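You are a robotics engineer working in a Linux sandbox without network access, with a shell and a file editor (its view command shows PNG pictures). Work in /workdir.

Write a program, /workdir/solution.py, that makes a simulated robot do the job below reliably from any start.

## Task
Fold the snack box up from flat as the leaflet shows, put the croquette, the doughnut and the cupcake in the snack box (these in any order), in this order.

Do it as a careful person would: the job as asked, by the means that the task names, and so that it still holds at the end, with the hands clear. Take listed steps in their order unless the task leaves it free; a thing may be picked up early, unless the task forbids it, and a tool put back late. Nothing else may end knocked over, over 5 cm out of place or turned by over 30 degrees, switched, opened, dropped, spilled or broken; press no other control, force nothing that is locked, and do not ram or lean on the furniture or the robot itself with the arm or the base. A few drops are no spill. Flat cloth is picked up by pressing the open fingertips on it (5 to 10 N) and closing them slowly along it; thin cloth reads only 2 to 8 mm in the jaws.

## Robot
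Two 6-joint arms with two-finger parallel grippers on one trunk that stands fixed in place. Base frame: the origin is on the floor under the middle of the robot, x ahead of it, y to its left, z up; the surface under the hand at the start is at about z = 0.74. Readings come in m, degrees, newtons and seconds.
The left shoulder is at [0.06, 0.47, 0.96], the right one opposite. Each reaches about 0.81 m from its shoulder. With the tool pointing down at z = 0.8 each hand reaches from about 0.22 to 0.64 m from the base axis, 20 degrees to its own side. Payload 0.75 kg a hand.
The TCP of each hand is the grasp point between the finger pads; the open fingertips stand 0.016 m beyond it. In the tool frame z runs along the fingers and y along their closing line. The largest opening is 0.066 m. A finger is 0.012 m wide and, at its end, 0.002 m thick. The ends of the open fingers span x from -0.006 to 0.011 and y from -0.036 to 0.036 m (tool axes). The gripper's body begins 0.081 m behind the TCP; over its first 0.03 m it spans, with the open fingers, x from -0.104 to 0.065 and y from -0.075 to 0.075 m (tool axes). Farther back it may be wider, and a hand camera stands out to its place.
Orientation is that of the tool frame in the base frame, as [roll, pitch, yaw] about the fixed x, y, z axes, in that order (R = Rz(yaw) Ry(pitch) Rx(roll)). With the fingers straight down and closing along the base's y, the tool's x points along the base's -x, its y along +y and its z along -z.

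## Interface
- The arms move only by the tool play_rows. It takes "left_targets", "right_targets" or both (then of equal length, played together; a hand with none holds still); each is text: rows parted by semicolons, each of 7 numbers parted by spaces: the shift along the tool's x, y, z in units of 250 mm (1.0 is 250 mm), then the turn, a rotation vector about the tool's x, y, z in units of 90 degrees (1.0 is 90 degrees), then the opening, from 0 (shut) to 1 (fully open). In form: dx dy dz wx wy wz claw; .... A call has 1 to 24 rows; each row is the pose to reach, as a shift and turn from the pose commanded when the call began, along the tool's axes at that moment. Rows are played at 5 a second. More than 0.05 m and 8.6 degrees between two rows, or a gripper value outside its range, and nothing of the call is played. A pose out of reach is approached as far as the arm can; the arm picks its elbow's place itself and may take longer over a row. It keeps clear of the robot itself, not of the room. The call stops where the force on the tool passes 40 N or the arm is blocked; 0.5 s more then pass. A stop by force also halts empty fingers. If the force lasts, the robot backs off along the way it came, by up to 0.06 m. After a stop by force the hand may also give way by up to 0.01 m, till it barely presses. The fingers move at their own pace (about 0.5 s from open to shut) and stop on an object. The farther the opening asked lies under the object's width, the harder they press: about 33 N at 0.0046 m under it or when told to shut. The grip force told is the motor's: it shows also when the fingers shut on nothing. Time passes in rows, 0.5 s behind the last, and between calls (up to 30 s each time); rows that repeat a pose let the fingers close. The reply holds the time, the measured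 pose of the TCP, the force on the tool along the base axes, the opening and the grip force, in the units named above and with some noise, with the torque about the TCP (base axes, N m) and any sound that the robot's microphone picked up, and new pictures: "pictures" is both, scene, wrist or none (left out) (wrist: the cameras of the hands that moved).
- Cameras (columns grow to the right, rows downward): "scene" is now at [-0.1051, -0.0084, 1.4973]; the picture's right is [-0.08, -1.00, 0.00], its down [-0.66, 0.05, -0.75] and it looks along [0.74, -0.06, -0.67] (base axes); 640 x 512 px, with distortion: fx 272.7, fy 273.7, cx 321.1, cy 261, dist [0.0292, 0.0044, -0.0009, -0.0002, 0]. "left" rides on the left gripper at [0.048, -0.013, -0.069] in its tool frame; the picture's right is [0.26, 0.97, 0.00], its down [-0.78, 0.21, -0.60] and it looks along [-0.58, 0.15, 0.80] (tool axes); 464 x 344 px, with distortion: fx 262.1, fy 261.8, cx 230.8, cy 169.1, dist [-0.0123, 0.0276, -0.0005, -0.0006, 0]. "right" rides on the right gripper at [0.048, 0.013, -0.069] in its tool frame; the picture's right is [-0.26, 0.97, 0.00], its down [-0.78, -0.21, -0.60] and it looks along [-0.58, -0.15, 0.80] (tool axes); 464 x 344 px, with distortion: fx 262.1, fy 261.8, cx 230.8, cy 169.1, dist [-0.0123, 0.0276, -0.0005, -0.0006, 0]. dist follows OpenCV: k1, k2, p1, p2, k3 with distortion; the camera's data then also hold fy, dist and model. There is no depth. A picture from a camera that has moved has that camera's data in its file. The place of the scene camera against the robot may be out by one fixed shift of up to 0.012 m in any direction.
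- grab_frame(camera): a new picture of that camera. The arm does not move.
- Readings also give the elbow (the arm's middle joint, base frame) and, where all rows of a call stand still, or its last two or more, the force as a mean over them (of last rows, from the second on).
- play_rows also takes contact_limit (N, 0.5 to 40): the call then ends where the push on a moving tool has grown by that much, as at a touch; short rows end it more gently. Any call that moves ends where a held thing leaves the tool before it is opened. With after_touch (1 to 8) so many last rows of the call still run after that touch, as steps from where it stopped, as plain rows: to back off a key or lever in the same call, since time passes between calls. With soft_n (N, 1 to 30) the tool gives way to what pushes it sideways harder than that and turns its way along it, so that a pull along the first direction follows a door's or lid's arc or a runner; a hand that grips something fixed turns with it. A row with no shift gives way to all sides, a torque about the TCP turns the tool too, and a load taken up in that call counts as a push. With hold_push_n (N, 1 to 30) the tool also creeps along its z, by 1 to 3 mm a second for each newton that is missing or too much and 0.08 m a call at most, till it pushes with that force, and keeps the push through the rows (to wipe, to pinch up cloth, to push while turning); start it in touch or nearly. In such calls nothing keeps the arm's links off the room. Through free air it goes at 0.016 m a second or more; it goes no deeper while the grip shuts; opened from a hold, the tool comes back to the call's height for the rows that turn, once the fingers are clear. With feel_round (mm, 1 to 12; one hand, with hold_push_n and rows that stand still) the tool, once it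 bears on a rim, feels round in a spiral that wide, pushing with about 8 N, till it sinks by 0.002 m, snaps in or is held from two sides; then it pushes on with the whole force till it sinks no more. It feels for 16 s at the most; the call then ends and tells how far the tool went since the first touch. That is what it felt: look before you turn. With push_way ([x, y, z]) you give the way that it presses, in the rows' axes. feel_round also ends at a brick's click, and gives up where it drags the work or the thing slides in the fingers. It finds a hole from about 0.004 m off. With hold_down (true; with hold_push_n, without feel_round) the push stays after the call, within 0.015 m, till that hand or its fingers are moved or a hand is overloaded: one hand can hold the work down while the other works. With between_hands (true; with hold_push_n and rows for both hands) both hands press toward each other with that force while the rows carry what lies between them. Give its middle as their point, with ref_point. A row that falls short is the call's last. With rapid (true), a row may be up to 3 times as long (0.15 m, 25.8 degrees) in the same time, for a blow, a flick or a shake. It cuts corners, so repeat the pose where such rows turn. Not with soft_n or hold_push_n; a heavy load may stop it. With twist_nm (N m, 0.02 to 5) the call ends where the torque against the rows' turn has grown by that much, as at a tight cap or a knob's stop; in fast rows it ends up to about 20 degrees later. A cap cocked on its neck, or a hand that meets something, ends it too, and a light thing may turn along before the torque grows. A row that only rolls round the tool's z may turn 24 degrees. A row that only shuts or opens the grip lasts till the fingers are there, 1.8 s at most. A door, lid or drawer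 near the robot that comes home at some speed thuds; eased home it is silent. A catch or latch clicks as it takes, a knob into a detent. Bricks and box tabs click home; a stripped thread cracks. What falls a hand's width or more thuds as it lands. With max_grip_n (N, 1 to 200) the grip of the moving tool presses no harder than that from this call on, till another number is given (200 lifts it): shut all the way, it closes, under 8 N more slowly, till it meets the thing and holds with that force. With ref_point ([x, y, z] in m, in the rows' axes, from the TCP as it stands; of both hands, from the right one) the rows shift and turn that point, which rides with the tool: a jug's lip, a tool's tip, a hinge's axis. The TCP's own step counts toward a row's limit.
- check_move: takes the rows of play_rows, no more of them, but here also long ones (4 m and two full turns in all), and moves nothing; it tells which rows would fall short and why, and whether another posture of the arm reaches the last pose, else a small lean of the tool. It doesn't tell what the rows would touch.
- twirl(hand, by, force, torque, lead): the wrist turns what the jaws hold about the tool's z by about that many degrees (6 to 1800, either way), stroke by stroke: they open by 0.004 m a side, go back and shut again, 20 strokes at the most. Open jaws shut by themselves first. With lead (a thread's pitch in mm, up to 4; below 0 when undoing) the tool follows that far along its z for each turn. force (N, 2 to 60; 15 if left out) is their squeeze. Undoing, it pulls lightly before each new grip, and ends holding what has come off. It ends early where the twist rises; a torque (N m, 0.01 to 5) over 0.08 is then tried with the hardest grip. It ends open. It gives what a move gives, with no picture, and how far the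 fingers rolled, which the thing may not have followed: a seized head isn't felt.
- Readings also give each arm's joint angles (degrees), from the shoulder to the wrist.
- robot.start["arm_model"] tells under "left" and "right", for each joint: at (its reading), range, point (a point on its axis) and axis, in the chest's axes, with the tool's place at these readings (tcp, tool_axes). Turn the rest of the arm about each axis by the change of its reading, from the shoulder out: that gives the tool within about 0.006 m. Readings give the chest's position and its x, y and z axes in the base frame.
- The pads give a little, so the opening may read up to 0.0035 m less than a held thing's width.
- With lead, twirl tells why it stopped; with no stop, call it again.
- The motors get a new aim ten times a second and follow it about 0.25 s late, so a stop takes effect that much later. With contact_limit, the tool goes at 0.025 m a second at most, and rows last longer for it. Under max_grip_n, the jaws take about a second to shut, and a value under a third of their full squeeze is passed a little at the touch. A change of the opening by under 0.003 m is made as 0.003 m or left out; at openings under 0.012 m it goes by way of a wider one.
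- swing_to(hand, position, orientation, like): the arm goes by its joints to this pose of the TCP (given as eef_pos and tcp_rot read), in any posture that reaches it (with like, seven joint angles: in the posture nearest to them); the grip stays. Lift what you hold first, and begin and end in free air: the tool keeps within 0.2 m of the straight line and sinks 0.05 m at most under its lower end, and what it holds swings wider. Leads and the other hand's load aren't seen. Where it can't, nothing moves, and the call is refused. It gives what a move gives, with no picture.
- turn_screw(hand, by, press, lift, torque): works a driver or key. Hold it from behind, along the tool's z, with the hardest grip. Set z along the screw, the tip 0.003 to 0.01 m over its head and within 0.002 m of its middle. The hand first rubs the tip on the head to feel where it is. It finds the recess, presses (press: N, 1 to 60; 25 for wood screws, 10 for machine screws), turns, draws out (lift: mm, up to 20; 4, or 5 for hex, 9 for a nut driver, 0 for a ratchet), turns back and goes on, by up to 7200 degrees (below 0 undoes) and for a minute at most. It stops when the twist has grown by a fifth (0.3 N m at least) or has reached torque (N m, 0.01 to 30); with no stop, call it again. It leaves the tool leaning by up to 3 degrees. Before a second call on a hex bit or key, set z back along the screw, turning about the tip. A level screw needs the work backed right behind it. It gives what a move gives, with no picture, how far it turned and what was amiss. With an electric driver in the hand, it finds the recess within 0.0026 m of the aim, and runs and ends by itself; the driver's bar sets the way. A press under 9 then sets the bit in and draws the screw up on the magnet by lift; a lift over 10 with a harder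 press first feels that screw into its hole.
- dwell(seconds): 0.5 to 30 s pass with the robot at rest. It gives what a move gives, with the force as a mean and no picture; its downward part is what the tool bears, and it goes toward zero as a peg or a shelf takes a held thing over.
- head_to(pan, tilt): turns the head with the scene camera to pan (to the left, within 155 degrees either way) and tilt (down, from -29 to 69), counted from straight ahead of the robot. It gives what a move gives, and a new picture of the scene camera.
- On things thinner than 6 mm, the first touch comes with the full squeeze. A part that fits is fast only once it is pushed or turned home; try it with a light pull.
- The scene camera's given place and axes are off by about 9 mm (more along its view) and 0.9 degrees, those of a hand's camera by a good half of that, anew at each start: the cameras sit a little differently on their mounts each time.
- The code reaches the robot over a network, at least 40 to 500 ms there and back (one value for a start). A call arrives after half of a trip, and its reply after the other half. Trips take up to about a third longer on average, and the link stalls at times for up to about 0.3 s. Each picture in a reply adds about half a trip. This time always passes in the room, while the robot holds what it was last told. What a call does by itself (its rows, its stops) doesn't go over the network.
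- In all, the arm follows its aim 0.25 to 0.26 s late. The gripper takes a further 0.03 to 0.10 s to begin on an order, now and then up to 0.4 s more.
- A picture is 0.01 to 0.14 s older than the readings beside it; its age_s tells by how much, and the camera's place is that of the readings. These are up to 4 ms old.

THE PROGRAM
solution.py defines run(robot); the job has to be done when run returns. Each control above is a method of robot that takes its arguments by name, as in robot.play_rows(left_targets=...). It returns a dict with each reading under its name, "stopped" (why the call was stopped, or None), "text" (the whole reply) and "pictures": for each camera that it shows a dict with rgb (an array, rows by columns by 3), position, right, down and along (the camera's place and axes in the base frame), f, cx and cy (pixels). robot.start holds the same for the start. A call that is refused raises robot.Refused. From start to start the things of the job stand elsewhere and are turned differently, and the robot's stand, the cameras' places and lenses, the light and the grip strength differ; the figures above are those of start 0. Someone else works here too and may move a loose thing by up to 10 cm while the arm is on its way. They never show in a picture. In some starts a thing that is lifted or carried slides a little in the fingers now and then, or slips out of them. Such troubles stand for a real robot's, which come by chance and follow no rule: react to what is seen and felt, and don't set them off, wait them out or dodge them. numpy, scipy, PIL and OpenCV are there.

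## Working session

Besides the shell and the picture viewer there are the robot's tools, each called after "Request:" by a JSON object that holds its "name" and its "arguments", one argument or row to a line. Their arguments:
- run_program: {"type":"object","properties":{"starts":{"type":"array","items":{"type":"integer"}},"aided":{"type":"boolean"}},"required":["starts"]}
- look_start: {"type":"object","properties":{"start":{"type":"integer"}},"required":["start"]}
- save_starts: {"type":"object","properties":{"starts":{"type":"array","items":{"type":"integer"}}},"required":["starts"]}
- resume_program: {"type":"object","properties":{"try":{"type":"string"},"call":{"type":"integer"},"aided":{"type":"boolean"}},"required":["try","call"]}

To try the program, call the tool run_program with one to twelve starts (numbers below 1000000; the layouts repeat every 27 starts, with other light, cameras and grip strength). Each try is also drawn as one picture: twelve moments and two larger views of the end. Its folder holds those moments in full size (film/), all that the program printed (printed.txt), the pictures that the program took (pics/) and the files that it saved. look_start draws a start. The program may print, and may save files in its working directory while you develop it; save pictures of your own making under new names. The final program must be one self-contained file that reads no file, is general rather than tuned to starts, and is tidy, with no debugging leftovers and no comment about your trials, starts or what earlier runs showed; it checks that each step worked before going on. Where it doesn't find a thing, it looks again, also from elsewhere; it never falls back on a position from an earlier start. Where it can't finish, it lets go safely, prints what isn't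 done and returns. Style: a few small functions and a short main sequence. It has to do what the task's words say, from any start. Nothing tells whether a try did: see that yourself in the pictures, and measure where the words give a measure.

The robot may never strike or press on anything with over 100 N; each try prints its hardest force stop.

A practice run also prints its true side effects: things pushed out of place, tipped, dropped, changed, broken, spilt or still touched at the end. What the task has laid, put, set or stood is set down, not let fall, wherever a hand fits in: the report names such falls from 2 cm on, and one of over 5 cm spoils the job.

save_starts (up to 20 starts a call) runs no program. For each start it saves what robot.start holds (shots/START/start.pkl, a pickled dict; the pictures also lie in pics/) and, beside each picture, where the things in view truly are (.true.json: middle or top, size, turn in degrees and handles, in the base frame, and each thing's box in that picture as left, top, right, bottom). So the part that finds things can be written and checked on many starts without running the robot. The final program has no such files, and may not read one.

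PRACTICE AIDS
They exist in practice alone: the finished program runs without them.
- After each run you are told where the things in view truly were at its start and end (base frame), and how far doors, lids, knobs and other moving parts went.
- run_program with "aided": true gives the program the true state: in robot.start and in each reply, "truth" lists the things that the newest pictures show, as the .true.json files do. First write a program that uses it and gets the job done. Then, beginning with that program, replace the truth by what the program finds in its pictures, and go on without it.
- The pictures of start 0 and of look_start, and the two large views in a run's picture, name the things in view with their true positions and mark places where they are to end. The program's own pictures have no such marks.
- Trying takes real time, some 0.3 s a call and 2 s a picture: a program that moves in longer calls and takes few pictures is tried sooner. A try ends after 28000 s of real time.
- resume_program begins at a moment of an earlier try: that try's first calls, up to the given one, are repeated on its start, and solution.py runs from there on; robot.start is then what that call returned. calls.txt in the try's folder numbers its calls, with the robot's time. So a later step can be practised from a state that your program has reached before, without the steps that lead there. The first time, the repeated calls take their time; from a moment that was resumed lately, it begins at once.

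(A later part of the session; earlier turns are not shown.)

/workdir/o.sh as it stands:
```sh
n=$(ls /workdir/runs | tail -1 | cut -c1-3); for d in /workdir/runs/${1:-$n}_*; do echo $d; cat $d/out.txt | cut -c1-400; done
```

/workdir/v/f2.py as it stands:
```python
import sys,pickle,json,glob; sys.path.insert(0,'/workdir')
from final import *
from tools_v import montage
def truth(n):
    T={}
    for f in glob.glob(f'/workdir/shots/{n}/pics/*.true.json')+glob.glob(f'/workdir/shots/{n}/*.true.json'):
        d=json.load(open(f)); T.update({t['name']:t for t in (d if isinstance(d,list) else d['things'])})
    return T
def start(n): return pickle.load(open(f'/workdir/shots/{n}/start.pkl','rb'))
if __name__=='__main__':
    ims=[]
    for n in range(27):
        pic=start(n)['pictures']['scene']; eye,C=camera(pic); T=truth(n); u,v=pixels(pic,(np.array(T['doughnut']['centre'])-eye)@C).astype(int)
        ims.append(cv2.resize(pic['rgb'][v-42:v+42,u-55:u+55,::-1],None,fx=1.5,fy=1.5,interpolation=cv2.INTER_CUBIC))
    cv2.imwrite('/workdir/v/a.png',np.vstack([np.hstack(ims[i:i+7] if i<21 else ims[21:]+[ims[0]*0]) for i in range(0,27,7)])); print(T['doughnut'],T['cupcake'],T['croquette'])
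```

```bash
cd /workdir && cat parts/b_hand.py parts/c_look.py
```

```text
class Failed(Exception):
    pass
def down(bulge,*leans):
    """tool axes: fingers down, the back of the gripper toward bulge; each (direction, degrees) swings the fingertips that way"""
    R=np.column_stack([-bulge,np.cross(UP,bulge),-UP])
    for way,deg in leans: R=turn(np.cross(-UP,way),deg)@R
    return R
def tip(R,claw=0,toward=None):
    """from the TCP to a fingertip: of open jaws, the one that lies toward the given way"""
    side=0 if toward is None else np.sign(R[:,1]@toward)
    return R@[.004,side*claw*JAWS/2,.016]
def tip_at(point,R,claw=0,toward=None): return point-tip(R,claw,toward),R,claw
def angle_between(A,B): return np.degrees(Rot.from_matrix(A.T@B).magnitude())
JAWS=.066
STAY=(None,None,None)
class Box:
    def __init__(s,x,y,yaw): s.place=np.array([x,y,yaw]); s.creases=dict(FLAT)
    @property
    def centre(s): return np.array([*s.place[:2],TABLE])
    @property
    def far(s): return turn(UP,s.place[2])@X
    @property
    def left(s): return turn(UP,s.place[2])@Y
    def covers(s,P,margin): return (np.abs((P-s.centre)@s.far)<W+margin)&(np.abs((P-s.centre)@s.left)<L+margin)
class Hand:
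    def __init__(s,robot,name):
        s.robot,s.name,s.side,s.reply=robot,name,1 if name=='left' else -1,robot.start
        s.shoulder=np.array([.06,.47*s.side,.96])
        s.rise,s.spin,s.twist,s.clicks=0.,0.,np.eye(3),0; s.aim=(*s.pose,1.)
        s.mount=calibrate(robot.start['pictures'][name],*s.read_pose)
    def read(s,key): return np.array(s.reply[f'{s.name}_{key}'],float)
    @property
    def read_pose(s): return s.read('eef_pos'),Rot.from_euler('xyz',s.read('tcp_rot'),degrees=True).as_matrix()
    @property
    def pose(s): p,R=s.read_pose; return p+UP*s.rise,s.twist@R
    @property
    def gap(s): return float(s.read('opening'))
    def give(s,force):
        """how far the soft arm has to be commanded aside to push with this force"""
        out=(s.pose[0]-s.shoulder)*[1,1,0]; across=np.cross(UP,out)
        return np.array(force)*.001+across*(across@force)*(1/48-.001/(out@out))
    def correct(s,rise,twist):
        s.aim=(s.aim[0]+UP*(rise-s.rise),twist@s.twist.T@s.aim[1],s.aim[2]); s.rise,s.twist=rise,twist
    def ease(s):
        """counts the load as lag, so that the next move takes it off"""
        s.aim=(s.pose[0]-s.give(s.read('force')),*s.aim[1:])
    def take(s,box): s.load=(s.pose[0],s.aim[1],box.place.copy())
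    def sync(s): s.aim=(*s.pose,s.aim[2])
    def move(s,*path,step=.03,swing=8,**options):
        """plays through waypoints (position, axes, claw), where None keeps a value; returns why it stopped"""
        rows=[]; p0,R0,c0=s.aim
        for point in path:
            p,R,c=[old if new is None else new for old,new in zip((p0,R0,c0),point)]
            w=Rot.from_matrix(R0.T@R).as_rotvec(); n=1+int(max(np.linalg.norm(p-p0)/step,angle_between(R0,R)/swing))
            rows+=[(p0+(p-p0)*f,R0@Rot.from_rotvec(w*f).as_matrix(),c0+(c-c0)*f) for f in np.arange(1,n+1)/n]
            p0,R0,c0=p,R,c
        while rows:
            p0,R0,_=s.aim; batch=rows[:22]
            text=';'.join(' '.join(f'{v:.5f}' for v in (*(R0.T@s.twist@(p-p0)/.25),*(Rot.from_matrix(R0.T@R).as_rotvec()/(np.pi/2)),np.clip(c,0,1))) for p,R,c in batch)
            s.reply=s.robot.play_rows(**{s.name+'_targets':text},**options); s.aim=batch[-1]; why=s.reply['stopped']; s.clicks+=s.reply['text'].count('click')
            if why:
                s.sync(); row=re.search(r'in row (\d+)',why)
                if 'held thing' in why and row: return s.move(*rows[min(int(row[1]),len(rows)-1):],step=step*1.5,swing=swing,**options)
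                return why
            rows=rows[22:]
    def shift(s,by,**options): return s.move((s.aim[0]+by,None,None),**options)
    def settle(s,p,R,claw,tolerance=.0015,**options):
        """goes to a pose in free air and takes out the arm's lag"""
        s.move((p,R,claw),**options)
        for _ in range(3):
            if np.linalg.norm(s.pose[0]-p)<tolerance and angle_between(s.pose[1],R)<1.5: break
            s.sync(); s.move((p,R,claw),**options)
    def follow(s,path,most=.014,gain=.6,relief=None):
        """keeps to a path against a load, leading it by no more than most; where it jams it steps aside by relief"""
        lead=np.zeros(3)
        for p,R,claw in path:
            s.move((p+lead,R,claw),STAY,step=.006,swing=4)
            lead=lead+gain*(p-s.pose[0]); lead*=min(1,most/np.linalg.norm(lead))
            for _ in range(3):
                if relief is not None and s.read('force')[2]>13: s.move((s.aim[0]+relief,None,None),STAY,STAY); lead=lead+relief
    def pressing(s,force): return dict(hold_push_n=force,push_way=[float(v) for v in s.aim[1].T@s.twist@-UP])
    def wait(s,seconds): s.reply=s.robot.dwell(seconds=seconds)
    def view(s,target,R,distance,claw):
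        eye,C=s.mount; p=target-R@(C@unit([0,-.12,1]))*distance-R@eye
        s.move((p,R,claw)); s.move(STAY,pictures='both'); p,R=s.read_pose
        return View(s.reply['pictures'][s.name],p,turn(UP,s.spin)@R,s.mount,s.gap)
    def snap(s):
        s.move(STAY,pictures='wrist'); return View(s.reply['pictures'][s.name],*s.pose,s.mount,s.gap)
    def blobs(s):
        """balls that cover the gripper, for what it hides"""
        p,R=s.pose; return [(p-R[:,2]*back,size) for back,size in ((0,.015+s.gap/2),(.03,.025+s.gap/2),(.06,.04+s.gap/2),(.13,.095),(.2,.06))]
def say(*words): print(*words)
def scene_view(pic,hands=()):
    eye,C=camera(pic); return View(pic,eye,np.eye(3),(np.zeros(3),C),None,[b for hand in hands for b in hand.blobs()])
def fit_box(view,box,free,shift=.03,yaw=8):
    x=view.coarse(np.r_[box.place,0,0,0,0],box.creases,shift,yaw); tilt=.4 if view.opening is None else 2.5
    sigma=np.array([.02,.02,10,.006,tilt,tilt,.01]+[15]*len(free))
    x=mean=np.r_[x,[box.creases[f] for f in free]]; reaches=(6,4,3,2) if view.opening is None else (16,10,6,4,3); best=(-1,x,0); noise=np.random.default_rng(0)
    for attempt in range(16):
        x,_,share=view.refine(x,box.creases,free,sigma,mean,reaches); merit=share-.005*(((x-mean)/sigma)[3:]**2).sum()
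        if merit>best[0]: best=(merit,x,share)
        if best[2]>.93 or attempt>2 and best[2]<.4: break
        x=(mean if attempt%2 else best[1])+noise.normal(size=len(x))*sigma*.3*(attempt>0)
    _,x,share=best
    return x,{**box.creases,**dict(zip(free,x[7:]))},share
def find_blank(robot):
    box=Box(.42,.1,0)
    for pan in (None,10,-10):
        reply=robot.grab_frame(camera='scene') if pan is None else robot.head_to(pan=pan,tilt=50)
        x,_,share=fit_box(scene_view(reply['pictures']['scene']),box,[],.3,90)
        if share>.5: return Box(*x[:3])
    raise Failed('the flat box is not to be seen')
def best_fit(view,box,free,guesses,shift,yaw):
    fits=[fit_box(view,box,free,shift,yaw)]
    for creases in guesses if fits[0][2]<.85 else ():
        guess=Box(*box.place); guess.creases={**box.creases,**creases}; fits.append(fit_box(view,guess,free,shift,yaw))
    return max(fits,key=lambda fit: fit[2])
def look(hand,box,R,offset=0,free=(),holder=None,guesses=(),claw=1,distance=.25):
    """measures the box from above, as this hand reads it"""
    for extra,shift,yaw in ((0,.04,10),(.05,.12,30)):
        view=hand.view(box.centre+offset,R,distance+extra,claw); view.blobs=holder.blobs() if holder else []
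        x,creases,share=best_fit(view,box,free,guesses,shift,yaw)
        if share<.7-extra*2: continue
        box.place,box.creases=x[:3].copy(),creases; spin=0
        seen,_,share=fit_box(scene_view(hand.reply['pictures']['scene'],[h for h in (hand,holder) if h]),box,[],.035,10)
        if share>.4: spin=seen[2]-x[2]
        box.place=np.r_[(view.p+turn(UP,spin)@(box.centre-view.p))[:2],x[2]+spin]; hand.spin+=spin
        hand.correct(x[3],turn(UP,spin)@Rot.from_rotvec(np.radians(x[4:7])).as_matrix()@view.R@hand.read_pose[1].T)
        return view,x
    raise Failed('the box is not to be seen')
```

```bash
cd /workdir && cat parts/d_fold.py
```

```text
WALL_HEIGHT=.0484; PINCHABLE=17
def arc(origin,first,second,deg,radius):
    c,s=cs(deg); return origin+(first*c+second*s)*radius
def touch_down(hand,point,R,claw,toward=None,clear=0):
    p=tip_at(point,R,claw,toward)[0]
    hand.move((p+UP*(clear+.07),R,claw)); hand.settle(p+UP*(clear+.014),R,claw)
    if not hand.shift(-UP*(clear+.04),contact_limit=5): raise Failed('the table is not where it should be')
def drag(hand,box,to):
    R=down(-box.left); spot=box.centre+box.left*.06
    touch_down(hand,spot,R,0); hand.move(*[STAY]*4,**hand.pressing(8))
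    way=np.r_[to-box.place[:2],0]; hand.move((hand.aim[0]+way*Y,None,None),(hand.aim[0]+way,None,None),step=.015,**hand.pressing(8))
    hand.ease(); box.place[:2]+=(hand.pose[0]-spot)[:2]; hand.move((hand.pose[0]+UP*.08,None,None),step=.015); hand.sync()
def lever_wall(hand,box,side,margin):
    """one fingertip pins the floor, the other squeezes the wall's edge, and the hand tilts to lift it; returns the margin it found"""
    out=side*box.far; rest=box.creases['wall',side]; axes=lambda t: down(-box.left,(-out,t))
    grip,press,creep=(17,21,.0003) if rest<6 else (12,16,0); push=lambda: hand.pressing(press); tilt=-4
    touch_down(hand,box.centre+out*(W+WALL_HEIGHT*cs(rest)[0]+margin-JAWS),axes(tilt),1,-out,WALL_HEIGHT*cs(rest)[1])
    hand.move(*[STAY]*6,**push()); start=hand.pose[0]
    for pull in (3,5,7,9,11,13):
        hand.move((hand.aim[0]+.8*hand.give(hand.read('force')*[1,1,0]-out*pull),None,None),STAY,STAY,step=.005,**push())
        if (start-hand.pose[0])@out>.003: break
    pivot=hand.aim[0]+tip(hand.aim[1],1,-out); torque=lambda: hand.read('wrist_torque')@np.cross(out,UP); level=torque()+.35
    while tilt<14 and torque()<level:
        tilt+=1; hand.move(tip_at(pivot,axes(tilt),1,-out),STAY,**push())
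    pivot=pivot-out*.002
    hand.move((pivot-tip(axes(tilt),1-margin/JAWS,-out),None,.62),STAY,STAY,max_grip_n=grip,**push())
    found=JAWS-hand.gap if hand.gap>.045 else None
    for back in (9,18,27):
        if hand.gap<.045 or found is None or JAWS-hand.gap>found+.008: break
        R=axes(tilt-back)
        if hand.move((pivot-out*back*creep-tip(R,hand.gap/JAWS,-out),R,.62),STAY,swing=1.5,step=.008,max_grip_n=grip-(back-8)*.28,**push()): break
    hand.ease(); hand.wait(3); p,R=hand.pose; pivot=p+tip(R,hand.gap/JAWS,-out)
    hand.move((p,R,None),tip_at(pivot+UP*.004,R,1,-out),tip_at(pivot+UP*.07,axes(0),1,-out),step=.01); hand.sync()
    box.creases['wall',side]+=8
    return found
def swing(hand,crease,out,deg):
    """the waypoints that turn the hand about a long wall's crease, inward"""
    p,R,_=hand.aim
    return [(crease+Q@(p-crease),Q@R,None) for Q in (turn(np.cross(out,UP),d) for d in np.linspace(0,deg,9))]
def grab_wall(hand,box,side,R,along=0):
    out=side*box.far; p=arc(box.centre+along+out*W+UP*HALF,out,UP,box.creases['wall',side],.033)
    hand.move((p-R[:,2]*.06+UP*.04,R,.9)); hand.settle(p-R[:,2]*.06,R,.9); hand.settle(p,R,.9,step=.015)
    hand.move(*[(None,None,claw) for claw in (.7,.5,.3,.15,0,0,0)],max_grip_n=200)
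def scoop_wall(hand,box,side,R,tilt,margin):
    """the jaws close on a partly raised wall while they rise with its edge"""
    out=side*box.far; rest=box.creases['wall',side]; edge=lambda deg: arc(box.centre+out*W,out,UP,deg,WALL_HEIGHT); depth=edge(rest)[2]-TABLE
    touch_down(hand,edge(rest)-UP*depth+out*margin,R,1,out,depth); table=hand.pose[0][2]+tip(R,1,out)[2]
    hand.move(*[STAY]*3,**hand.pressing(4)); outer=hand.aim[0]+tip(R,1,out)-out*(margin+depth*np.tan(np.radians(tilt))); path=[]
    for deg in np.linspace(rest,90-tilt if depth>.018 else rest+25,12):
        path+=[tip_at(outer+edge(deg)-edge(rest),R,.8*depth/np.tan(np.radians(deg+tilt))/JAWS,out),STAY]
    for i in range(0,24,6): hand.move(*path[i:i+6],max_grip_n=200,step=.008,**hand.pressing(4))
    hand.move(*[(None,None,0)]*4,**hand.pressing(4)); hand.sync()
    if hand.gap<.0045: return
    outer=hand.pose[0]+tip(R,hand.gap/JAWS,out); bent=np.degrees(np.arcsin(min(.9,(depth+outer[2]-table)/WALL_HEIGHT)))-5
    path=swing(hand,outer*[1,1,0]+UP*TABLE+out*(depth*cs(tilt)[1]-WALL_HEIGHT*cs(bent)[0]),out,np.clip(68-bent,20,45))
    hand.move(*path,swing=4,**hand.pressing(4)); hand.wait(3); hand.move(*path[::-1],swing=4); box.creases['wall',side]=33
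def pinch_wall(hand,box,side,margin):
    """tells whether the wall ends upright and flat between the jaws"""
    out=side*box.far; steep=box.creases['wall',side]>50; tilt=min(20,90-box.creases['wall',side]) if steep else 15; R=down(-box.left,(-out,tilt))
    if steep: grab_wall(hand,box,side,R); hand.move(*[STAY]*4,**hand.pressing(4)); hand.sync()
    else: scoop_wall(hand,box,side,R,tilt,margin)
    if not .001<hand.gap<.0045: return False
    p=hand.pose[0]; crease=p+R[:,2]*(p[2]-TABLE-HALF)/cs(tilt)[0]; hand.move(*swing(hand,crease,out,tilt))
    box.place[:2]+=out[:2]*((crease-box.centre)@out-W); box.creases['wall',side]=90; hand.take(box)
    return hand.gap>.001
def carry(hand,box,to,yaw=0):
    """slides the box by its pinched wall"""
    p,R,place=hand.load; Q=turn(UP,yaw-place[2]); p=np.r_[to,TABLE]+Q@(p-[*place[:2],TABLE])
    hand.shift(UP*.012); hand.settle(p+UP*.006,Q@R,0,step=.02,swing=5,tolerance=.004); hand.move(*[STAY]*8,**hand.pressing(5)); hand.ease()
    box.place=np.r_[to+(hand.pose[0]-p)[:2],yaw]; hand.take(box)
def overfold(hand,box,side,most):
    """card springs back, so the pinched wall is bent well past upright"""
    hand.sync(); hand.shift(hand.give(-6*UP)); path=swing(hand,hand.aim[0]-UP*(hand.pose[0][2]-TABLE-HALF),side*box.far,most-90)
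    hand.move(*path,step=.01); hand.wait(6); hand.move(*path[::-1],step=.01)
    let_go(hand); box.creases['wall',side]=.675*(most-18)
def let_go(hand,claw=.4):
    for _ in range(3):
        p,R=hand.pose
        if not hand.move((p,None,claw),STAY,(p-R[:,2]*.04+UP*.04,None,claw),step=.015): break
    hand.sync()
def raise_wall(hand,box,side,spot):
    """leaves the wall upright between the jaws"""
    margin=.009
    for _ in range(12):
        look(hand,box,down(-box.left),side*box.far*.065,[('wall',s) for s in SIDES],guesses=[{('wall',side):deg} for deg in (10,35,60,85)])
        if np.linalg.norm(box.place[:2]-spot)>.07: drag(hand,box,spot)
        elif box.creases['wall',side]<PINCHABLE:
            found=lever_wall(hand,box,side,margin); margin=np.clip(margin+(.004 if found is None else .009-found),.002,.02)
        elif pinch_wall(hand,box,side,margin+.001): return
        else: let_go(hand,1)
    raise Failed('a long wall does not come up')
def hold(hand,box):
    k=hand.side; leaning=lambda *more: down(-k*box.left,(-k*box.left,35),*more)
    for _ in range(3):
        look(hand,box,leaning(),box.far*.03,[('wall',s) for s in SIDES if box.creases['inner',-1]<45])
        grab_wall(hand,box,1,leaning((-box.far,90-box.creases['wall',1])),k*box.left*.02)
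        if hand.gap>.001: return hand.take(box)
        let_go(hand,1)
    raise Failed('the far wall does not get between the jaws')
def slide(hand,box,to,yaw=0):
    """carries the box by its far wall, and takes the wall again if it slips out"""
    for _ in range(3):
        if not .001<hand.gap<.01: let_go(hand,1); hold(hand,box)
        carry(hand,box,to,yaw)
        if hand.gap>.001: return
    raise Failed('the box does not stay in the jaws')
def steady(hand,box,upright=93):
    """sets the held wall upright and presses the box on the table"""
    if box.creases['inner',-1]>90: upright=box.creases['wall',1]
    Q=turn(np.cross(box.far,UP),upright-box.creases['wall',1]); hand.sync(); p,R,_=hand.aim; crease=p*[1,1,0]+UP*TABLE
    hand.move((crease+Q@(p-crease),Q@R,0),swing=4); hand.load=(*hand.aim[:2],hand.load[2]); box.creases['wall',1]=upright
    hand.move(*[STAY]*8,hold_down=True,**hand.pressing(10))
def slanted(hand,box,lean=33): return down(box.far,(-hand.side*box.left,lean))
def look_at_end(hand,box,holder,free=(),guesses=()):
    free=[*free] if box.creases['inner',-1]>90 else [('wall',1),*free]
    return look(hand,box,slanted(hand,box),hand.side*box.left*.09,free,holder,guesses)
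def fold_ear(hand,box,side,first,radius):
    """a fingertip sweeps the ear round, well past its place"""
    out,end,R=side*box.far,hand.side*box.left,slanted(hand,box,38 if side>0 else 33); crease=arc(box.centre+end*.095+out*W,out,UP,box.creases['wall',side],.012)
    at=lambda deg: tip_at(arc(crease,end,-out,deg,np.interp(deg,(10,70),(radius,.047))),R); p=at(first)[0]+out*(.047-radius)/2
    hand.move((p+UP*.07,R,0)); hand.settle(p+UP*.05,R,0); hand.settle(p,R,0,step=.015)
    for part in np.array_split(np.linspace(first,138,16)[1:],3):
        hand.move(*map(at,part),step=.008)
        if np.linalg.norm(hand.pose[0]-hand.aim[0])>.018: return hand.move((hand.pose[0]+end*.02,R,0),(hand.pose[0]+end*.03+UP*.07,R,0),step=.012)
    hand.wait(5); hand.move(*map(at,np.linspace(138,60,7)),(at(60)[0]+UP*.06+end*.03,R,0),step=.012); box.creases['ear',side,hand.side]=80
def fold_ears(hand,box,holder):
    k=hand.side; todo=[-1,1]; look_at_end(hand,box,holder)
    for first,shorter in ((-48,0),(-70,.006),(-70,0),(-70,.01)):
        for side in todo: fold_ear(hand,box,side,first,(.045 if side<0 else .037)-shorter)
        view,x=look_at_end(hand,box,holder,guesses=[{('ear',s,k):0} for s in SIDES])
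        todo=[s for s in (-1,1) if not view.shows_folded(x,box.creases,('ear',s,k))]; box.creases.update({('ear',s,k):0 if s in todo else 83 for s in SIDES})
        if not todo: return
    raise Failed('an ear does not stay folded in')
def lift_flap(hand,box,holder):
    """the holder tips the box up, a finger goes under the end flap and lifts it"""
    end=hand.side*box.left; crease=box.centre+end*L; at=lambda out,up,lean=48: tip_at(crease+end*out+UP*up,slanted(hand,box,lean),1,end)
    holder.sync(); p,R,_=holder.aim; holder.ease(); holder.settle(p+UP*.006,R,0,tolerance=.003); pivot=box.centre-end*.2; Q=turn(np.cross(end,UP),9.7)
    hand.move(at(.135,.1)); holder.settle(pivot+Q@(p-pivot),Q@R,0,swing=4)
    hand.settle(*at(.125,.06),step=.015); hand.settle(*at(.076,.025),step=.01)
    holder.move((p,R,0),step=.005,swing=2); holder.move(*[STAY]*8,hold_down=True,**holder.pressing(10))
    hand.follow([at(r*cs(deg)[0],r*cs(deg)[1],48-(deg-35)*.2) for r,deg in ((.074,32),(.068,45),(.062,60),(.06,75),(.06,88),(.06,98))])
    hand.wait(2); hand.move(at(.016,.058,37),at(.042,.042,37),at(.125,.09,37),step=.012); hand.sync()
def end_state(k,outer,strip=0,inner=0): return {('outer',k):outer,('strip',k):strip,('inner',k):inner}
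def raise_end(hand,box,holder):
    k=hand.side
    for _ in range(3):
        steady(holder,box); lift_flap(hand,box,holder); box.creases.update(end_state(k,49))
        look_at_end(hand,box,holder,[('outer',k)],[end_state(k,deg) for deg in (0,25)])
        if box.creases['outer',k]>35: return
    raise Failed('an end wall does not come up')
def nudge_near_wall(hand,box):
    """sets the free long wall upright, else its ear stands too high for the end wall to roll over it"""
    R=slanted(hand,box); at=lambda out,up: tip_at(box.centre+hand.side*box.left*.06-box.far*(W+out)+UP*up,R)
    hand.move(at(.04,.11)); hand.settle(*at(.04,.034),step=.015,tolerance=.003); hand.follow([at(.02,.034),at(.01,.034),at(.005,.034)],most=.008)
    hand.move(at(.035,.04),at(.04,.11),step=.015); box.creases['wall',-1]=max(box.creases['wall',-1],84)
OVER=[(78,53,35,0),(45,54,35,0),(23,66,35,25),(4,72,35,50),(-11,73,35,50),(-22,68,33,50),(-31,59,28,52),(-36,47,20,54),(-34,34,10,52)]
OVER_AGAIN=[(20,64,32,40),(17,49,32,38),(2,48,32,32),(-12,46,32,28),(-20,40,28,28),(-23,30,16,32)]
DOWN=[(-29,20,3,48),(-26,6,0,44)]
def roll_flap(hand,box):
    """the inner finger rolls the flap over the ears and down; the jaws then squeeze it flat, rocking to ease its tabs over the floor"""
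    end=hand.side*box.left; crease=box.centre+end*L
    path=[tip_at(crease+(end*out+UP*up)/1e3,slanted(hand,box,lean),gap/66,-end) for out,up,lean,gap in (OVER_AGAIN if box.creases['inner',hand.side]>30 else OVER)+DOWN]
    p,R,claw=path[0]; hand.move((p+end*.015+UP*.05,R,claw),(p+end*.015+UP*.022,R,claw)); hand.settle(p,R,claw); hand.follow(path[1:],relief=end*.005)
    for claw in (.5,.35,.25,.15,0,0):
        hand.move((hand.aim[0]+.5*hand.give(hand.read('force')*[1,1,0]),None,claw),STAY,STAY,max_grip_n=200)
    for lean in (8,11,14,14):
        if hand.gap<.0115: break
        p,R,_=hand.aim; pivot=p+tip(R,hand.gap/JAWS,end); Q=turn(np.cross(UP,end),lean)
        hand.move((pivot+Q@(p-pivot),Q@R,0),STAY,STAY,(p,R,0),STAY,STAY,swing=3)
    return hand.gap<.0115
def seat_tabs(hand,box,clicks):
    """strokes the squeezed flap down, lets go, and presses on its top edge until the tabs click"""
    if hand.clicks<clicks:
        hand.sync(); hand.move((None,None,.2),STAY,(hand.aim[0]+UP*.012,None,None),STAY); hand.move(*[(None,None,0)]*3,max_grip_n=14)
        hand.move(*[STAY]*5,**hand.pressing(12)); hand.ease()
    p,R=hand.pose; let_go(hand); top=p*[1,1,0]+UP*(TABLE+.076)-hand.side*box.left*.001
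    for force in (16,24):
        hand.settle(top+UP*.01,R,.05); hand.settle(top,R,.05); hand.move(*[STAY]*8,**hand.pressing(force)); hand.sync(); hand.move((top+UP*.02,R,None),step=.015)
        if hand.clicks>=clicks: break
def lock_end(hand,box,holder):
    k=hand.side; locked,sprung=end_state(k,90,82,99),[end_state(k,51,33,70),end_state(k,52,55,50)]
    for _ in range(4):
        if box.creases['inner',-k]<90: nudge_near_wall(hand,box)
        clicks=hand.clicks+2
        if roll_flap(hand,box): seat_tabs(hand,box,clicks); box.creases.update(locked)
        else: let_go(hand,.6); box.creases.update(sprung[1])
        look_at_end(hand,box,holder,guesses=[locked,*sprung,end_state(k,50)])
        if box.creases['inner',k]>90: return box.creases.update({('wall',1):90,('wall',-1):88,('ear',1,k):90,('ear',-1,k):90})
        steady(holder,box)
    raise Failed('an end wall does not lock')
```

```bash
cd /workdir && cat parts/e_food.py; cat solution.py; cat harness.py; cat build.py
```

```text
TRAY=TABLE+.004
class Food:
    """half its length and width, the height of its coloured part, its tint (log red/green, green/blue, brightness), and its place along the box"""
    def __init__(s,name,half,height,tint,slot): s.name,s.half,s.height,s.tint,s.slot,s.oblong,s.claw=name,np.array(half),height,tint,slot,half[0]>half[1],min(1,(2*half[1]+.016)/JAWS)
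FOODS=[Food('croquette',(.038,.018),.015,(.34,.63,4.65),.005),Food('cupcake',(.0225,.0225),.029,(.34,-.07,5.1),.054),Food('doughnut',(.027,.027),.014,(.23,.16,3.95),-.049)]
def match_food(view,food,around,reach,box=None):
    """the best match near a place: its middle, the way it lies, and how well it stands out"""
    cell=max(.001,reach/100); log=logs(view.pic); tint=np.dstack([-np.diff(log,axis=2),log.mean(2)])
    like=np.exp(-.5*(((tint-food.tint)/[.15,.2,.5])**2).sum(2)).astype('f4')
    grid=lambda n: np.stack(np.meshgrid(*[np.arange(-n,n+1)*cell]*2,[0.]),-1)[:,:,0]
    patch=grid(int(.05/cell)); P=grid(int((reach+.05)/cell))+[*around[:2],TRAY+food.height]; uv=view.project(np.zeros(7),P-UP*TABLE)
    seen=1-sample(view.fingers,uv,1); like=sample(like,uv)*seen; best=(-2,)
    excluded=(np.abs(P-around)[...,:2].max(2)>reach+.01)|(box is not None and box.covers(P,.02))
    mean=lambda mask: (cv2.filter2D(like,-1,mask/mask.sum(),borderType=0),cv2.filter2D(seen,-1,mask/mask.sum(),borderType=0))
    for yaw in range(0,180 if food.oblong else 1,4):
        within=lambda more: (((patch@turn(UP,yaw))[...,:2]/(food.half+more))**(4 if food.oblong else 2)).sum(2)<1
        (inner,a),(outer,b)=mean(within(0).astype('f4')),mean((within(.01)&~within(0)).astype('f4'))
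        score=inner/np.maximum(a,.7)-outer/np.maximum(b,.5); score[excluded]=-1; i=np.unravel_index(score.argmax(),score.shape)
        if score[i]>best[0]: best=(score[i],P[i],turn(UP,yaw)@X)
    return best
def reaching(hand,point,R):
    """leans the tool outward as far as the arm's reach asks for"""
    out=(point-hand.shoulder)*[1,1,0]
    for _ in range(35):
        if np.linalg.norm((out-R[:,2]*.2)[:2])>.578: R=turn(np.cross(-UP,out),1)@R
    return R
def outward(hand,point): return unit((point-hand.shoulder)*[1,1,0])
def survey(hand,box,food):
    """looks over the right half of the table from one place after another"""
    for spot in np.array([(.47,-.27,TRAY),(.4,-.4,TRAY),(.58,-.24,TRAY),(.42,-.14,TRAY)]):
        for view in (hand.view(spot,down(outward(hand,spot)),.33,1),scene_view(hand.reply['pictures']['scene'])):
            score,at,way=match_food(view,food,spot,.18,box)
            say(f'   survey {food.name} q{score:.2f} {at*1e3}')
            if score>.33: return at,way
    raise Failed(f'the {food.name} is not to be seen')
def home_in(hand,food,at,way,others):
    """comes down over the food, looking from ever closer; returns its place and the way for the gripper's back, or None if it is gone"""
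    for height,reach in ((.16,.1),(.085,.07),(.042,.03)):
        way=way*np.sign(way@outward(hand,at)); R=reaching(hand,at,down(way))
        p=at-R[:,2]*height+R[:,0]*(.004+.4*(height-.042)); p[0]=max(p[0],min(at[0],.29))
        hand.settle(p,R,1,tolerance=height/15); view=hand.snap(); score,seen,lie=match_food(view,food,at,reach)
        say(f'   {food.name} h{height} q{score:.2f} {seen*1e3}')
        if score<.25 or np.linalg.norm((seen-at)[:2])>height*.45: return None
        at=seen
        if food.oblong: way=lie*np.sign(lie@way)
        elif height>.05:
            for score,beside,_ in (match_food(view,other,at,.075) for other in others):
                if score>.3 and np.linalg.norm(beside-at)<.075: way=unit((beside-at)*[1,1,0])
    return at,way
def pick(hand,food,at,R):
    """straddles the food, feels for the tray and grips lightly"""
    level=lambda up: (at-R[:,0]*.004+R[:,2]*((TRAY+up-at[2]-tip(R)[2])/R[2,2]),R,food.claw)
    hand.settle(*level(food.height+.022)); hand.follow([level(up) for up in np.linspace(food.height+.015,.012,4)],most=.01,gain=.8)
    hand.shift(R[:,2]*.03,step=.0025,contact_limit=3); hand.ease()
    say('   touch',(hand.pose[0]-level(0)[0])@R*1e3)
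    if hand.pose[0][2]>level(.008)[0][2]: return False
    hand.shift(UP*food.height/3); hand.move(*[(None,None,0)]*8,max_grip_n=4)
    say('   grip',hand.gap,hand.read('grip_force'))
    return hand.gap>.02
def set_down(hand,food,p,R):
    hand.follow([(p+UP*up,R,0) for up in (.05,.038,.026,.014)],most=.01,gain=.8); hand.shift(-UP*.025,step=.0025,contact_limit=3)
    say('   set',(hand.pose[0]-p)*1e3,hand.gap)
    hand.move(*[(None,None,food.claw)]*3); hand.ease(); hand.shift(-R[:,2]*.075,step=.012); hand.sync()
def seen_by_head(hand,box):
    x,_,share=fit_box(scene_view(hand.robot.grab_frame(camera='scene')['pictures']['scene'],[hand]),box,[],.11,15)
    say('   head',x[:2]*1e3,round(x[2],1),round(share,2))
    return x[:2] if share>.45 else None
def bring_box(hand,box,spot):
    """turns the box lengthwise and slides it to where the hand reaches all of its floor"""
    slide(hand,box,[.39,.09],-90); seen=seen_by_head(hand,box)
    if seen is not None: box.place[:2]=seen; hand.take(box)
    slide(hand,box,spot,-90); let_go(hand)
def deliver(hand,box,food,at,way,R,bulge,corrections):
    """carries the gripped food to its place in the box; if the box has been moved meanwhile, it goes back where it lay"""
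    start=hand.pose[0]; middle=(at-start)@R*[1,0,1]; slot=box.centre+box.left*food.slot+UP*(2*HALF+food.height)
    hand.settle(start+UP*LIFT,R,0,step=.015,tolerance=.004)
    hand.correct(*corrections); S=reaching(hand,slot,down(bulge)@down(way).T@R); p=slot-S@middle
    if hand.gap>.02: hand.settle(p+UP*LIFT,S,0,step=.02,swing=6,tolerance=.003)
    if hand.gap<.02: return
    now=seen_by_head(hand,box)
    if now is not None and box.seen is not None and np.linalg.norm(now-box.seen)>.015:
        box.place[:2]+=now-box.seen; p,S=start,R; hand.settle(p+UP*LIFT,S,0,step=.02,swing=6,tolerance=.003)
    set_down(hand,food,p,S)
LIFT=.064
def look_into(hand,box,food):
    bulge=-box.far if food.oblong else box.left
    view,x=look(hand,box,reaching(hand,box.centre+box.left*food.slot,down(bulge)),bulge*.015,distance=.29); box.seen=seen_by_head(hand,box)
    return bulge
def lies_in(hand,box,food):
    score,at,_=match_food(hand.snap(),food,box.centre,.08)
    say(f'   in box {food.name} q{score:.2f}',(at-box.centre)@box.left*1e3,(at-box.centre)@box.far*1e3)
    return score>.2 and box.covers(at,-.02)
def pack(hand,box,food,others):
    for attempt in range(6):
        bulge=look_into(hand,box,food); corrections=hand.rise,hand.twist
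        if attempt and lies_in(hand,box,food): return
        at,way=survey(hand,box,food); hand.correct(0,turn(UP,hand.spin))
        found=home_in(hand,food,at,way if food.oblong else turn(UP,(0,0,50,-50,0,50)[attempt])@outward(hand,at),others)
        if found:
            at,way=found; R=reaching(hand,at,down(way))
            if pick(hand,food,at,R): deliver(hand,box,food,at,way,R,bulge,corrections)
        hand.move((None,None,food.claw),(hand.pose[0]*[1,1,0]+UP*.88,None,food.claw),step=.015)
    raise Failed(f'the {food.name} does not get into the box')
import sys; sys.path.insert(0,'/workdir')
import harness as H, final as S, numpy as np
from final import *
def init(W):
    r=W['robot']; W['L'],W['R']=Hand(r,'left'),Hand(r,'right')
    W['box']=box=find_blank(r); r.box=box; W['x']=max(box.place[0]-.04,.40); W['R'].move(([.33,-.3,1.],down(X),1))
    look(W['L'],box,down(-box.left),box.left*.03,distance=.3); W['spot']=np.array([max(box.place[0]-.02,.40),.29+.06*min(box.far[1],0)]); drag(W['L'],box,W['spot'])
def near(W): raise_wall(W['L'],W['box'],-1,W['spot'])
def near2(W): carry(W['L'],W['box'],[W['x'],.31]); overfold(W['L'],W['box'],-1,145)
def far(W): raise_wall(W['L'],W['box'],1,[W['x'],.31]); overfold(W['L'],W['box'],1,127)
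def hold1(W): hold(W['L'],W['box']); slide(W['L'],W['box'],[.39,.165]); steady(W['L'],W['box'],88)
def ears1(W): fold_ears(W['R'],W['box'],W['L'])
def raise1(W): raise_end(W['R'],W['box'],W['L'])
def slide1(W): slide(W['L'],W['box'],[.385,.09]); steady(W['L'],W['box']); look_at_end(W['R'],W['box'],W['L'],[('outer',-1)])
def roll1(W): lock_end(W['R'],W['box'],W['L'])
def hold2(W):
    L,R,box=W['L'],W['R'],W['box']; slide(L,box,[.39,.075]); let_go(L); L.move(([.33,.36,.95],down(X,(-Y,33)),1)); hold(R,box); steady(R,box)
def ears2(W): fold_ears(W['L'],W['box'],W['R'])
def raise2(W): raise_end(W['L'],W['box'],W['R'])
def slide2(W): slide(W['R'],W['box'],[.39,.075]); steady(W['R'],W['box']); look_at_end(W['L'],W['box'],W['R'],[('outer',1)])
def roll2(W): lock_end(W['L'],W['box'],W['R'])
def bring(W):
    L,R,box=W['L'],W['R'],W['box']; L.move(([.33,.4,.98],down(X,(-Y,20)),1)); bring_box(R,box,[max(.38,W['x']-.05),.025])
def food0(W): pack(W['R'],W['box'],FOODS[0],FOODS[1:])
def food1(W): pack(W['R'],W['box'],FOODS[1],FOODS[2:])
def food2(W): pack(W['R'],W['box'],FOODS[2],[])
STEPS=[(f.__name__,f) for f in (init,near,near2,far,hold1,ears1,raise1,slide1,roll1,hold2,ears2,raise2,slide2,roll2,bring,food0,food1,food2)]
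def run(robot): H.start(robot,STEPS,watched=('pinch_wall','roll_flap','seat_tabs'))
import sys,os,glob,pickle,inspect,re,time,traceback
sys.path.insert(0,'/workdir')
import numpy as np, final as S
np.set_printoptions(precision=1,suppress=True,linewidth=200)
def truth_creases(truth,far):
    T={t['name']:t for t in truth}; b=T.get('snack box')
    if not b: return None,{}
    ax=S.turn(S.UP,b['yaw'])@S.Y; g=1 if ax@far>0 else -1; a={}; b=dict(b)
    for n,t in T.items():
        if 'now' not in t: continue
        w=n.split()[2:]; s=g if 'back' in w else -g; k=g if 'left' in w else -g
        a[('ear',s,k) if 'ear' in w else ('outer',k) if 'outer' in w else ('inner',k) if 'inner' in w else ('strip',k) if 'top' in w else ('wall',s)]=t['now']
    return b,a
def short(key): return {'wall':'','ear':'e','outer':'o','strip':'s','inner':'i'}[key[0]]+(('F' if key[1]>0 else 'N') if key[0] in('wall','ear') else '')+('' if key[0]=='wall' else 'l' if key[-1]>0 else 'r')
def cre(a,least=1.5): return ' '.join(f'{short(k)}{a[k]:.0f}' for k in S.FLAT if k in a and abs(a[k])>least)
def a_folded(box): return bool(box and box.creases['inner',1]>90)
class Proxy:
    def __init__(s,robot):
        s.r=robot; s.start=robot.start; s.Refused=robot.Refused; s.n=0; s.log=open('log.txt','w'); s.out=open('out.txt','w'); s.last=robot.start; s.truth=robot.start.get('truth',[]); s.box=None; s.fn=''; s.nl=0
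    def p(s,*a): print(*a,file=s.out,flush=True); print('>>',*a,file=s.log,flush=True)
    def state(s):
        b,a=truth_creases(s.truth,s.box.far if s.box else S.X)
        return '' if not b else f"[{b['centre'][0]*1e3:.0f} {b['centre'][1]*1e3:.0f} y{b['yaw']%180-90:.0f}"+(f" t{b['tilt']}" if b['tilt'] else '')+f"] {cre(a)}"+s.foods(b)
    def foods(s,b):
        if a_folded(s.box) is False: return ''
        return ''.join(f" {t['name'][:3]}{((np.array(t['centre'])-b['centre'])*1e3).round().astype(int)}"+(f"t{t['tilt']}" if t['tilt'] else '') for t in s.truth if t['name'] in('croquette','cupcake','doughnut'))
    def __getattr__(s,name):
        def f(**k):
            r=getattr(s.r,name)(**k); s.n+=1; s.last={**s.last,**r}; s.truth=r.get('truth',s.truth)
            st=[f'{x.function}:{x.lineno}' if i==0 else x.function for i,x in enumerate(x for x in inspect.stack(0) if x.filename.endswith('final.py') and x.function not in('move','shift','wait'))]
            line=f"#{s.n} {s.last['time']:.0f}s {'<'.join(st[:2])}"
            for h in ('left','right'):
                if h+'_targets' in k or name=='dwell' or k.get('hand')==h:
                    p=np.array(r[h+'_eef_pos'])-[0,0,.74]; line+=f" {h[0]}{(p*1e3).round().astype(int)} F{np.array(r[h+'_force']).round().astype(int)} o{r[h+'_opening']*1e3:.0f} g{r[h+'_grip_force']:.0f}"
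            why=r['stopped'] or ''; why='touch' if 'as much as was asked' in why else why[:70]
            extra=[l[:110] for l in r['text'].split('\n') if not l.startswith(('time','left_','right_','chest','head','left joints','right joints','stopped in','stops so far','truth')) and l.strip() and name=='play_rows']
            line=re.sub(' +',' ',f"{line} {s.state()} {why} {' '.join(extra)}")
            print(line,file=s.log,flush=True)
            if extra or (why and why!='touch'): print(' !',line,file=s.out,flush=True)
            return r
        return f
def start(robot,steps,use_truth=(),begin=None,until=None,watched=()):
    """steps: list of (name, function(W)); W is a dict of the program's state"""
    P=Proxy(robot); W={}; names=[n for n,_ in steps]; first=0
    if robot.start['time']>0:
        for f in sorted(glob.glob('/workdir/runs/*/ck_*.pkl'))[::-1]:
            c=pickle.load(open(f,'rb'))
            if abs(c['time']-robot.start['time'])<.05 and np.allclose(c['pos'],robot.start['left_eef_pos'],atol=.002): break
        else: raise SystemExit('no checkpoint')
        W=c['W']; P.n=c['n']; first=names.index(begin) if begin else names.index(c['after'])+1; P.box=W.get('box')
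        for v in W.values():
            if isinstance(v,S.Hand): v.robot=P; v.shoulder=np.array([.06,.47*v.side,.96])
    W['robot']=P; fit=S.fit_box; best=S.best_fit
    def spy(view,box,free,*a,**k):
        r=fit(view,box,free,*a,**k)
        if view.opening is None:
            b,true=truth_creases(P.truth,box.far); P.p(f"      scene y{r[0][2]-(b['yaw']%180-90) if b else 99:.1f} q{r[2]:.2f}") if r[2]<.45 or (b and abs(r[0][2]-(b['yaw']%180-90))>2) else 0
            pickle.dump(dict(pic=view.pic,p=view.p,R=view.R,mount=view.mount,opening=None,blobs=view.blobs,place=box.place.copy(),creases=dict(box.creases),free=free,true=true,b=b,args=(a,k)),open(f'scene{P.n:03d}.pkl','wb'))
        return r
    def spy2(view,box,free,*a):
        b,true=truth_creases(P.truth,box.far)
        pickle.dump(dict(pic=view.pic,p=view.p,R=view.R,mount=view.mount,opening=view.opening,blobs=view.blobs,place=box.place.copy(),creases=dict(box.creases),free=free,true=true,b=b,unsure=a[0],args=(a[1:],{})),open(f'look{P.n:03d}.pkl','wb'))
        box.creases.update({k:v for k,v in true.items() if k[0] in use_truth})
        r=best(view,box,[f for f in free if f[0] not in use_truth],*a); x=r[0]
        d='' if not b else f"d{((x[:2]-b['centre'][:2])*1e3).round().astype(int)} y{x[2]-(b['yaw']%180-90):.0f}"
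        (P.p if r[-1]<.8 or any(abs(r[1][f]-true.get(f,0))>8 for f in free) else lambda t: print('>>',t,file=P.log))(re.sub(' +',' ',f" look#{P.n} {d} dz{x[3]*1e3:.0f} w{x[4:6]} q{r[-1]:.2f} "+' '.join(f"{short(f)}{r[1][f]:.0f}/{true.get(f,np.nan):.0f}" for f in free if f[0] not in use_truth)))
        return r
    match=S.match_food
    def spy3(view,food,*a):
        t=[t for t in P.truth if t['name']==food.name]
        pickle.dump(dict(pic=view.pic,p=view.p,R=view.R,mount=view.mount,opening=view.opening,args=a,name=food.name,true=t),open(f'food{P.n:03d}{food.name[:3]}.pkl','wb'))
        return match(view,food,*a)
    S.match_food=spy3
    S.fit_box=spy; S.best_fit=spy2; S.say=P.p
    def watch(name):
        f=getattr(S,name)
        def g(*a,**k):
            r=f(*a,**k); P.p(f"  {name} #{P.n} {'' if r is None else round(float(r),4)} o{a[0].gap*1e3:.0f} {P.state()}"); return r
        setattr(S,name,g)
    for n in watched: watch(n)
    for name,f in steps[first:]:
        try: f(W)
        except S.Failed as e: P.p('FAILED',name,e,P.state()); break
        except Exception: P.p('CRASH',name,traceback.format_exc()[-600:]); break
        P.box=W.get('box'); P.p(f"== {name} #{P.n} {P.last['time']:.0f}s {P.state()}")
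        hands=[v for v in W.values() if isinstance(v,S.Hand)]; replies=[h.reply for h in hands]
        for h in hands: h.robot=None; h.reply={k:v for k,v in h.reply.items() if k!='pictures'}
        pickle.dump(dict(W={k:v for k,v in W.items() if k!='robot'},n=P.n,time=P.last['time'],pos=P.last['left_eef_pos'],after=name),open(f'ck_{P.n:03d}.pkl','wb'))
        for h,r in zip(hands,replies): h.robot=P; h.reply=r
        if name==until: break
import glob
open('/workdir/final.py','w').write('import re\n'+''.join(open(f).read() for f in sorted(glob.glob('/workdir/parts/*.py'))))
```

```bash
cd /workdir && cat v/f5.py; cat f.sh q.sh; ls runs | tail -12; cat v/g1.py
```

```text
import sys,time; sys.path.insert(0,'/workdir/v')
from f2 import *
t0=time.time()
for n in range(27):
    st=start(n); T=truth(n); s=f'{n:2d}'
    for cam in ('scene','right'):
        pic=st['pictures'][cam]
        if cam=='scene': view=scene_view(pic)
        else:
            p,R=np.array(st['right_eef_pos']),Rot.from_euler('xyz',st['right_tcp_rot'],degrees=True).as_matrix(); view=View(pic,p,R,calibrate(pic,p,R),.066)
        for f in FOODS:
            q,P,d=match_food(view,f,[.5,-.25],.3)
            if f.name not in T: s+=f' | none {q:.2f}'; continue
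            e=(P-T[f.name]['centre'])[:2]*1e3
            s+=f" | {e[0]:3.0f} {e[1]:3.0f} {q:.2f}"+(f" {(np.degrees(np.arctan2(d[1],d[0]))-T[f.name]['yaw']+90)%180-90:3.0f}" if f.name=='croquette' else '')
    print(s)
print(time.time()-t0)
# f.sh RUN : compact food lines
./o.sh $1 | sed -n '/runs\/\|== roll2\|== bring/,$p' | sed 's/\] \(F\|N\)[0-9].*i[lr][0-9]*/]/; s/\(\.[0-9]\)[0-9]\{5,\}/\1/g' | grep -v "scene y\|h0.16" | tr -s ' ' | cut -c1-${2:-150}
# q.sh RUN : compact out.txt
./o.sh $1 | grep -v "scene y\|== init\|== near \|== near2\|held thing left the tool; the comma$" | sed 's/or[89][0-9] sr\([78][0-9]\) ir[0-9]* /Rlock\1 /; s/e[NF][lr]-[0-9] //g; s/e[NF][lr]\(89\|90\)//g; s/stopped in row [0-9]* (\(right\|left\) hand)//; s/the held thing left the tool.*heard/heard/; s/, approached as far.*//' | grep -v "held thing left" | tr -s ' ' | cut -c1-${2:-140}
069_start21
070_start13
070_start23
070_start3
070_start9
071_start21
072_start0
072_start1
072_start23
072_start3
072_start5
072_start9
import re,sys,glob,numpy as np
sys.path.insert(0,'/workdir')
OV=[(45,54,35,0),(23,66,35,25),(4,72,35,50),(-11,73,35,50),(-22,68,33,50),(-31,59,28,52),(-36,47,20,54),(-34,34,10,52)]
for f in sys.argv[1:]:
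    d=None; k=-1; out=''; seen=set()
    for l in open(f'/workdir/runs/{f}/log.txt'):
        m=re.search(r'look#\d+ d\[ *(-?\d+) +(-?\d+)\] y\S+ dz(-?\d+)',l)
        if m: d=[int(v) for v in m.groups()]; k=-1
        m=re.match(r'#(\d+) \d+s follow:\d+<roll_flap ([lr])\[ *(-?\d+) +(-?\d+) +(-?\d+)\] F\[ *(-?\d+) +(-?\d+) +(-?\d+)\] o(\d+) g\d+ \[(\d+) (-?\d+)',l)
        if not m: continue
        k+=1; h=m[2]; s=1 if h=='l' else -1
        if k==0:
            if h in seen: k=99
            else: seen.add(h); out+=f"\n{f[1:]} {h} F{re.search(r' F(..) N',l)[1]}"
        if not 3<=k<=6: continue
        lean=np.radians(OV[k][2]); g=int(m[9])/2
        inward=-s*(int(m[4])-int(m[11])-d[1])+98.2+16*np.sin(lean)+g*np.cos(lean); up=int(m[5])+d[2]-16*np.cos(lean)+g*np.sin(lean)-49.5
        a=lambda n:(re.search(rf' {n}{h}(\d+)',l) or [0,'0'])[1]
        out+=f" | ({inward:.0f},{up:.0f}) r{np.hypot(inward,up):.0f} s{a('s')} i{a('i')} e{a('eF')}"
    print(out,end='')
```

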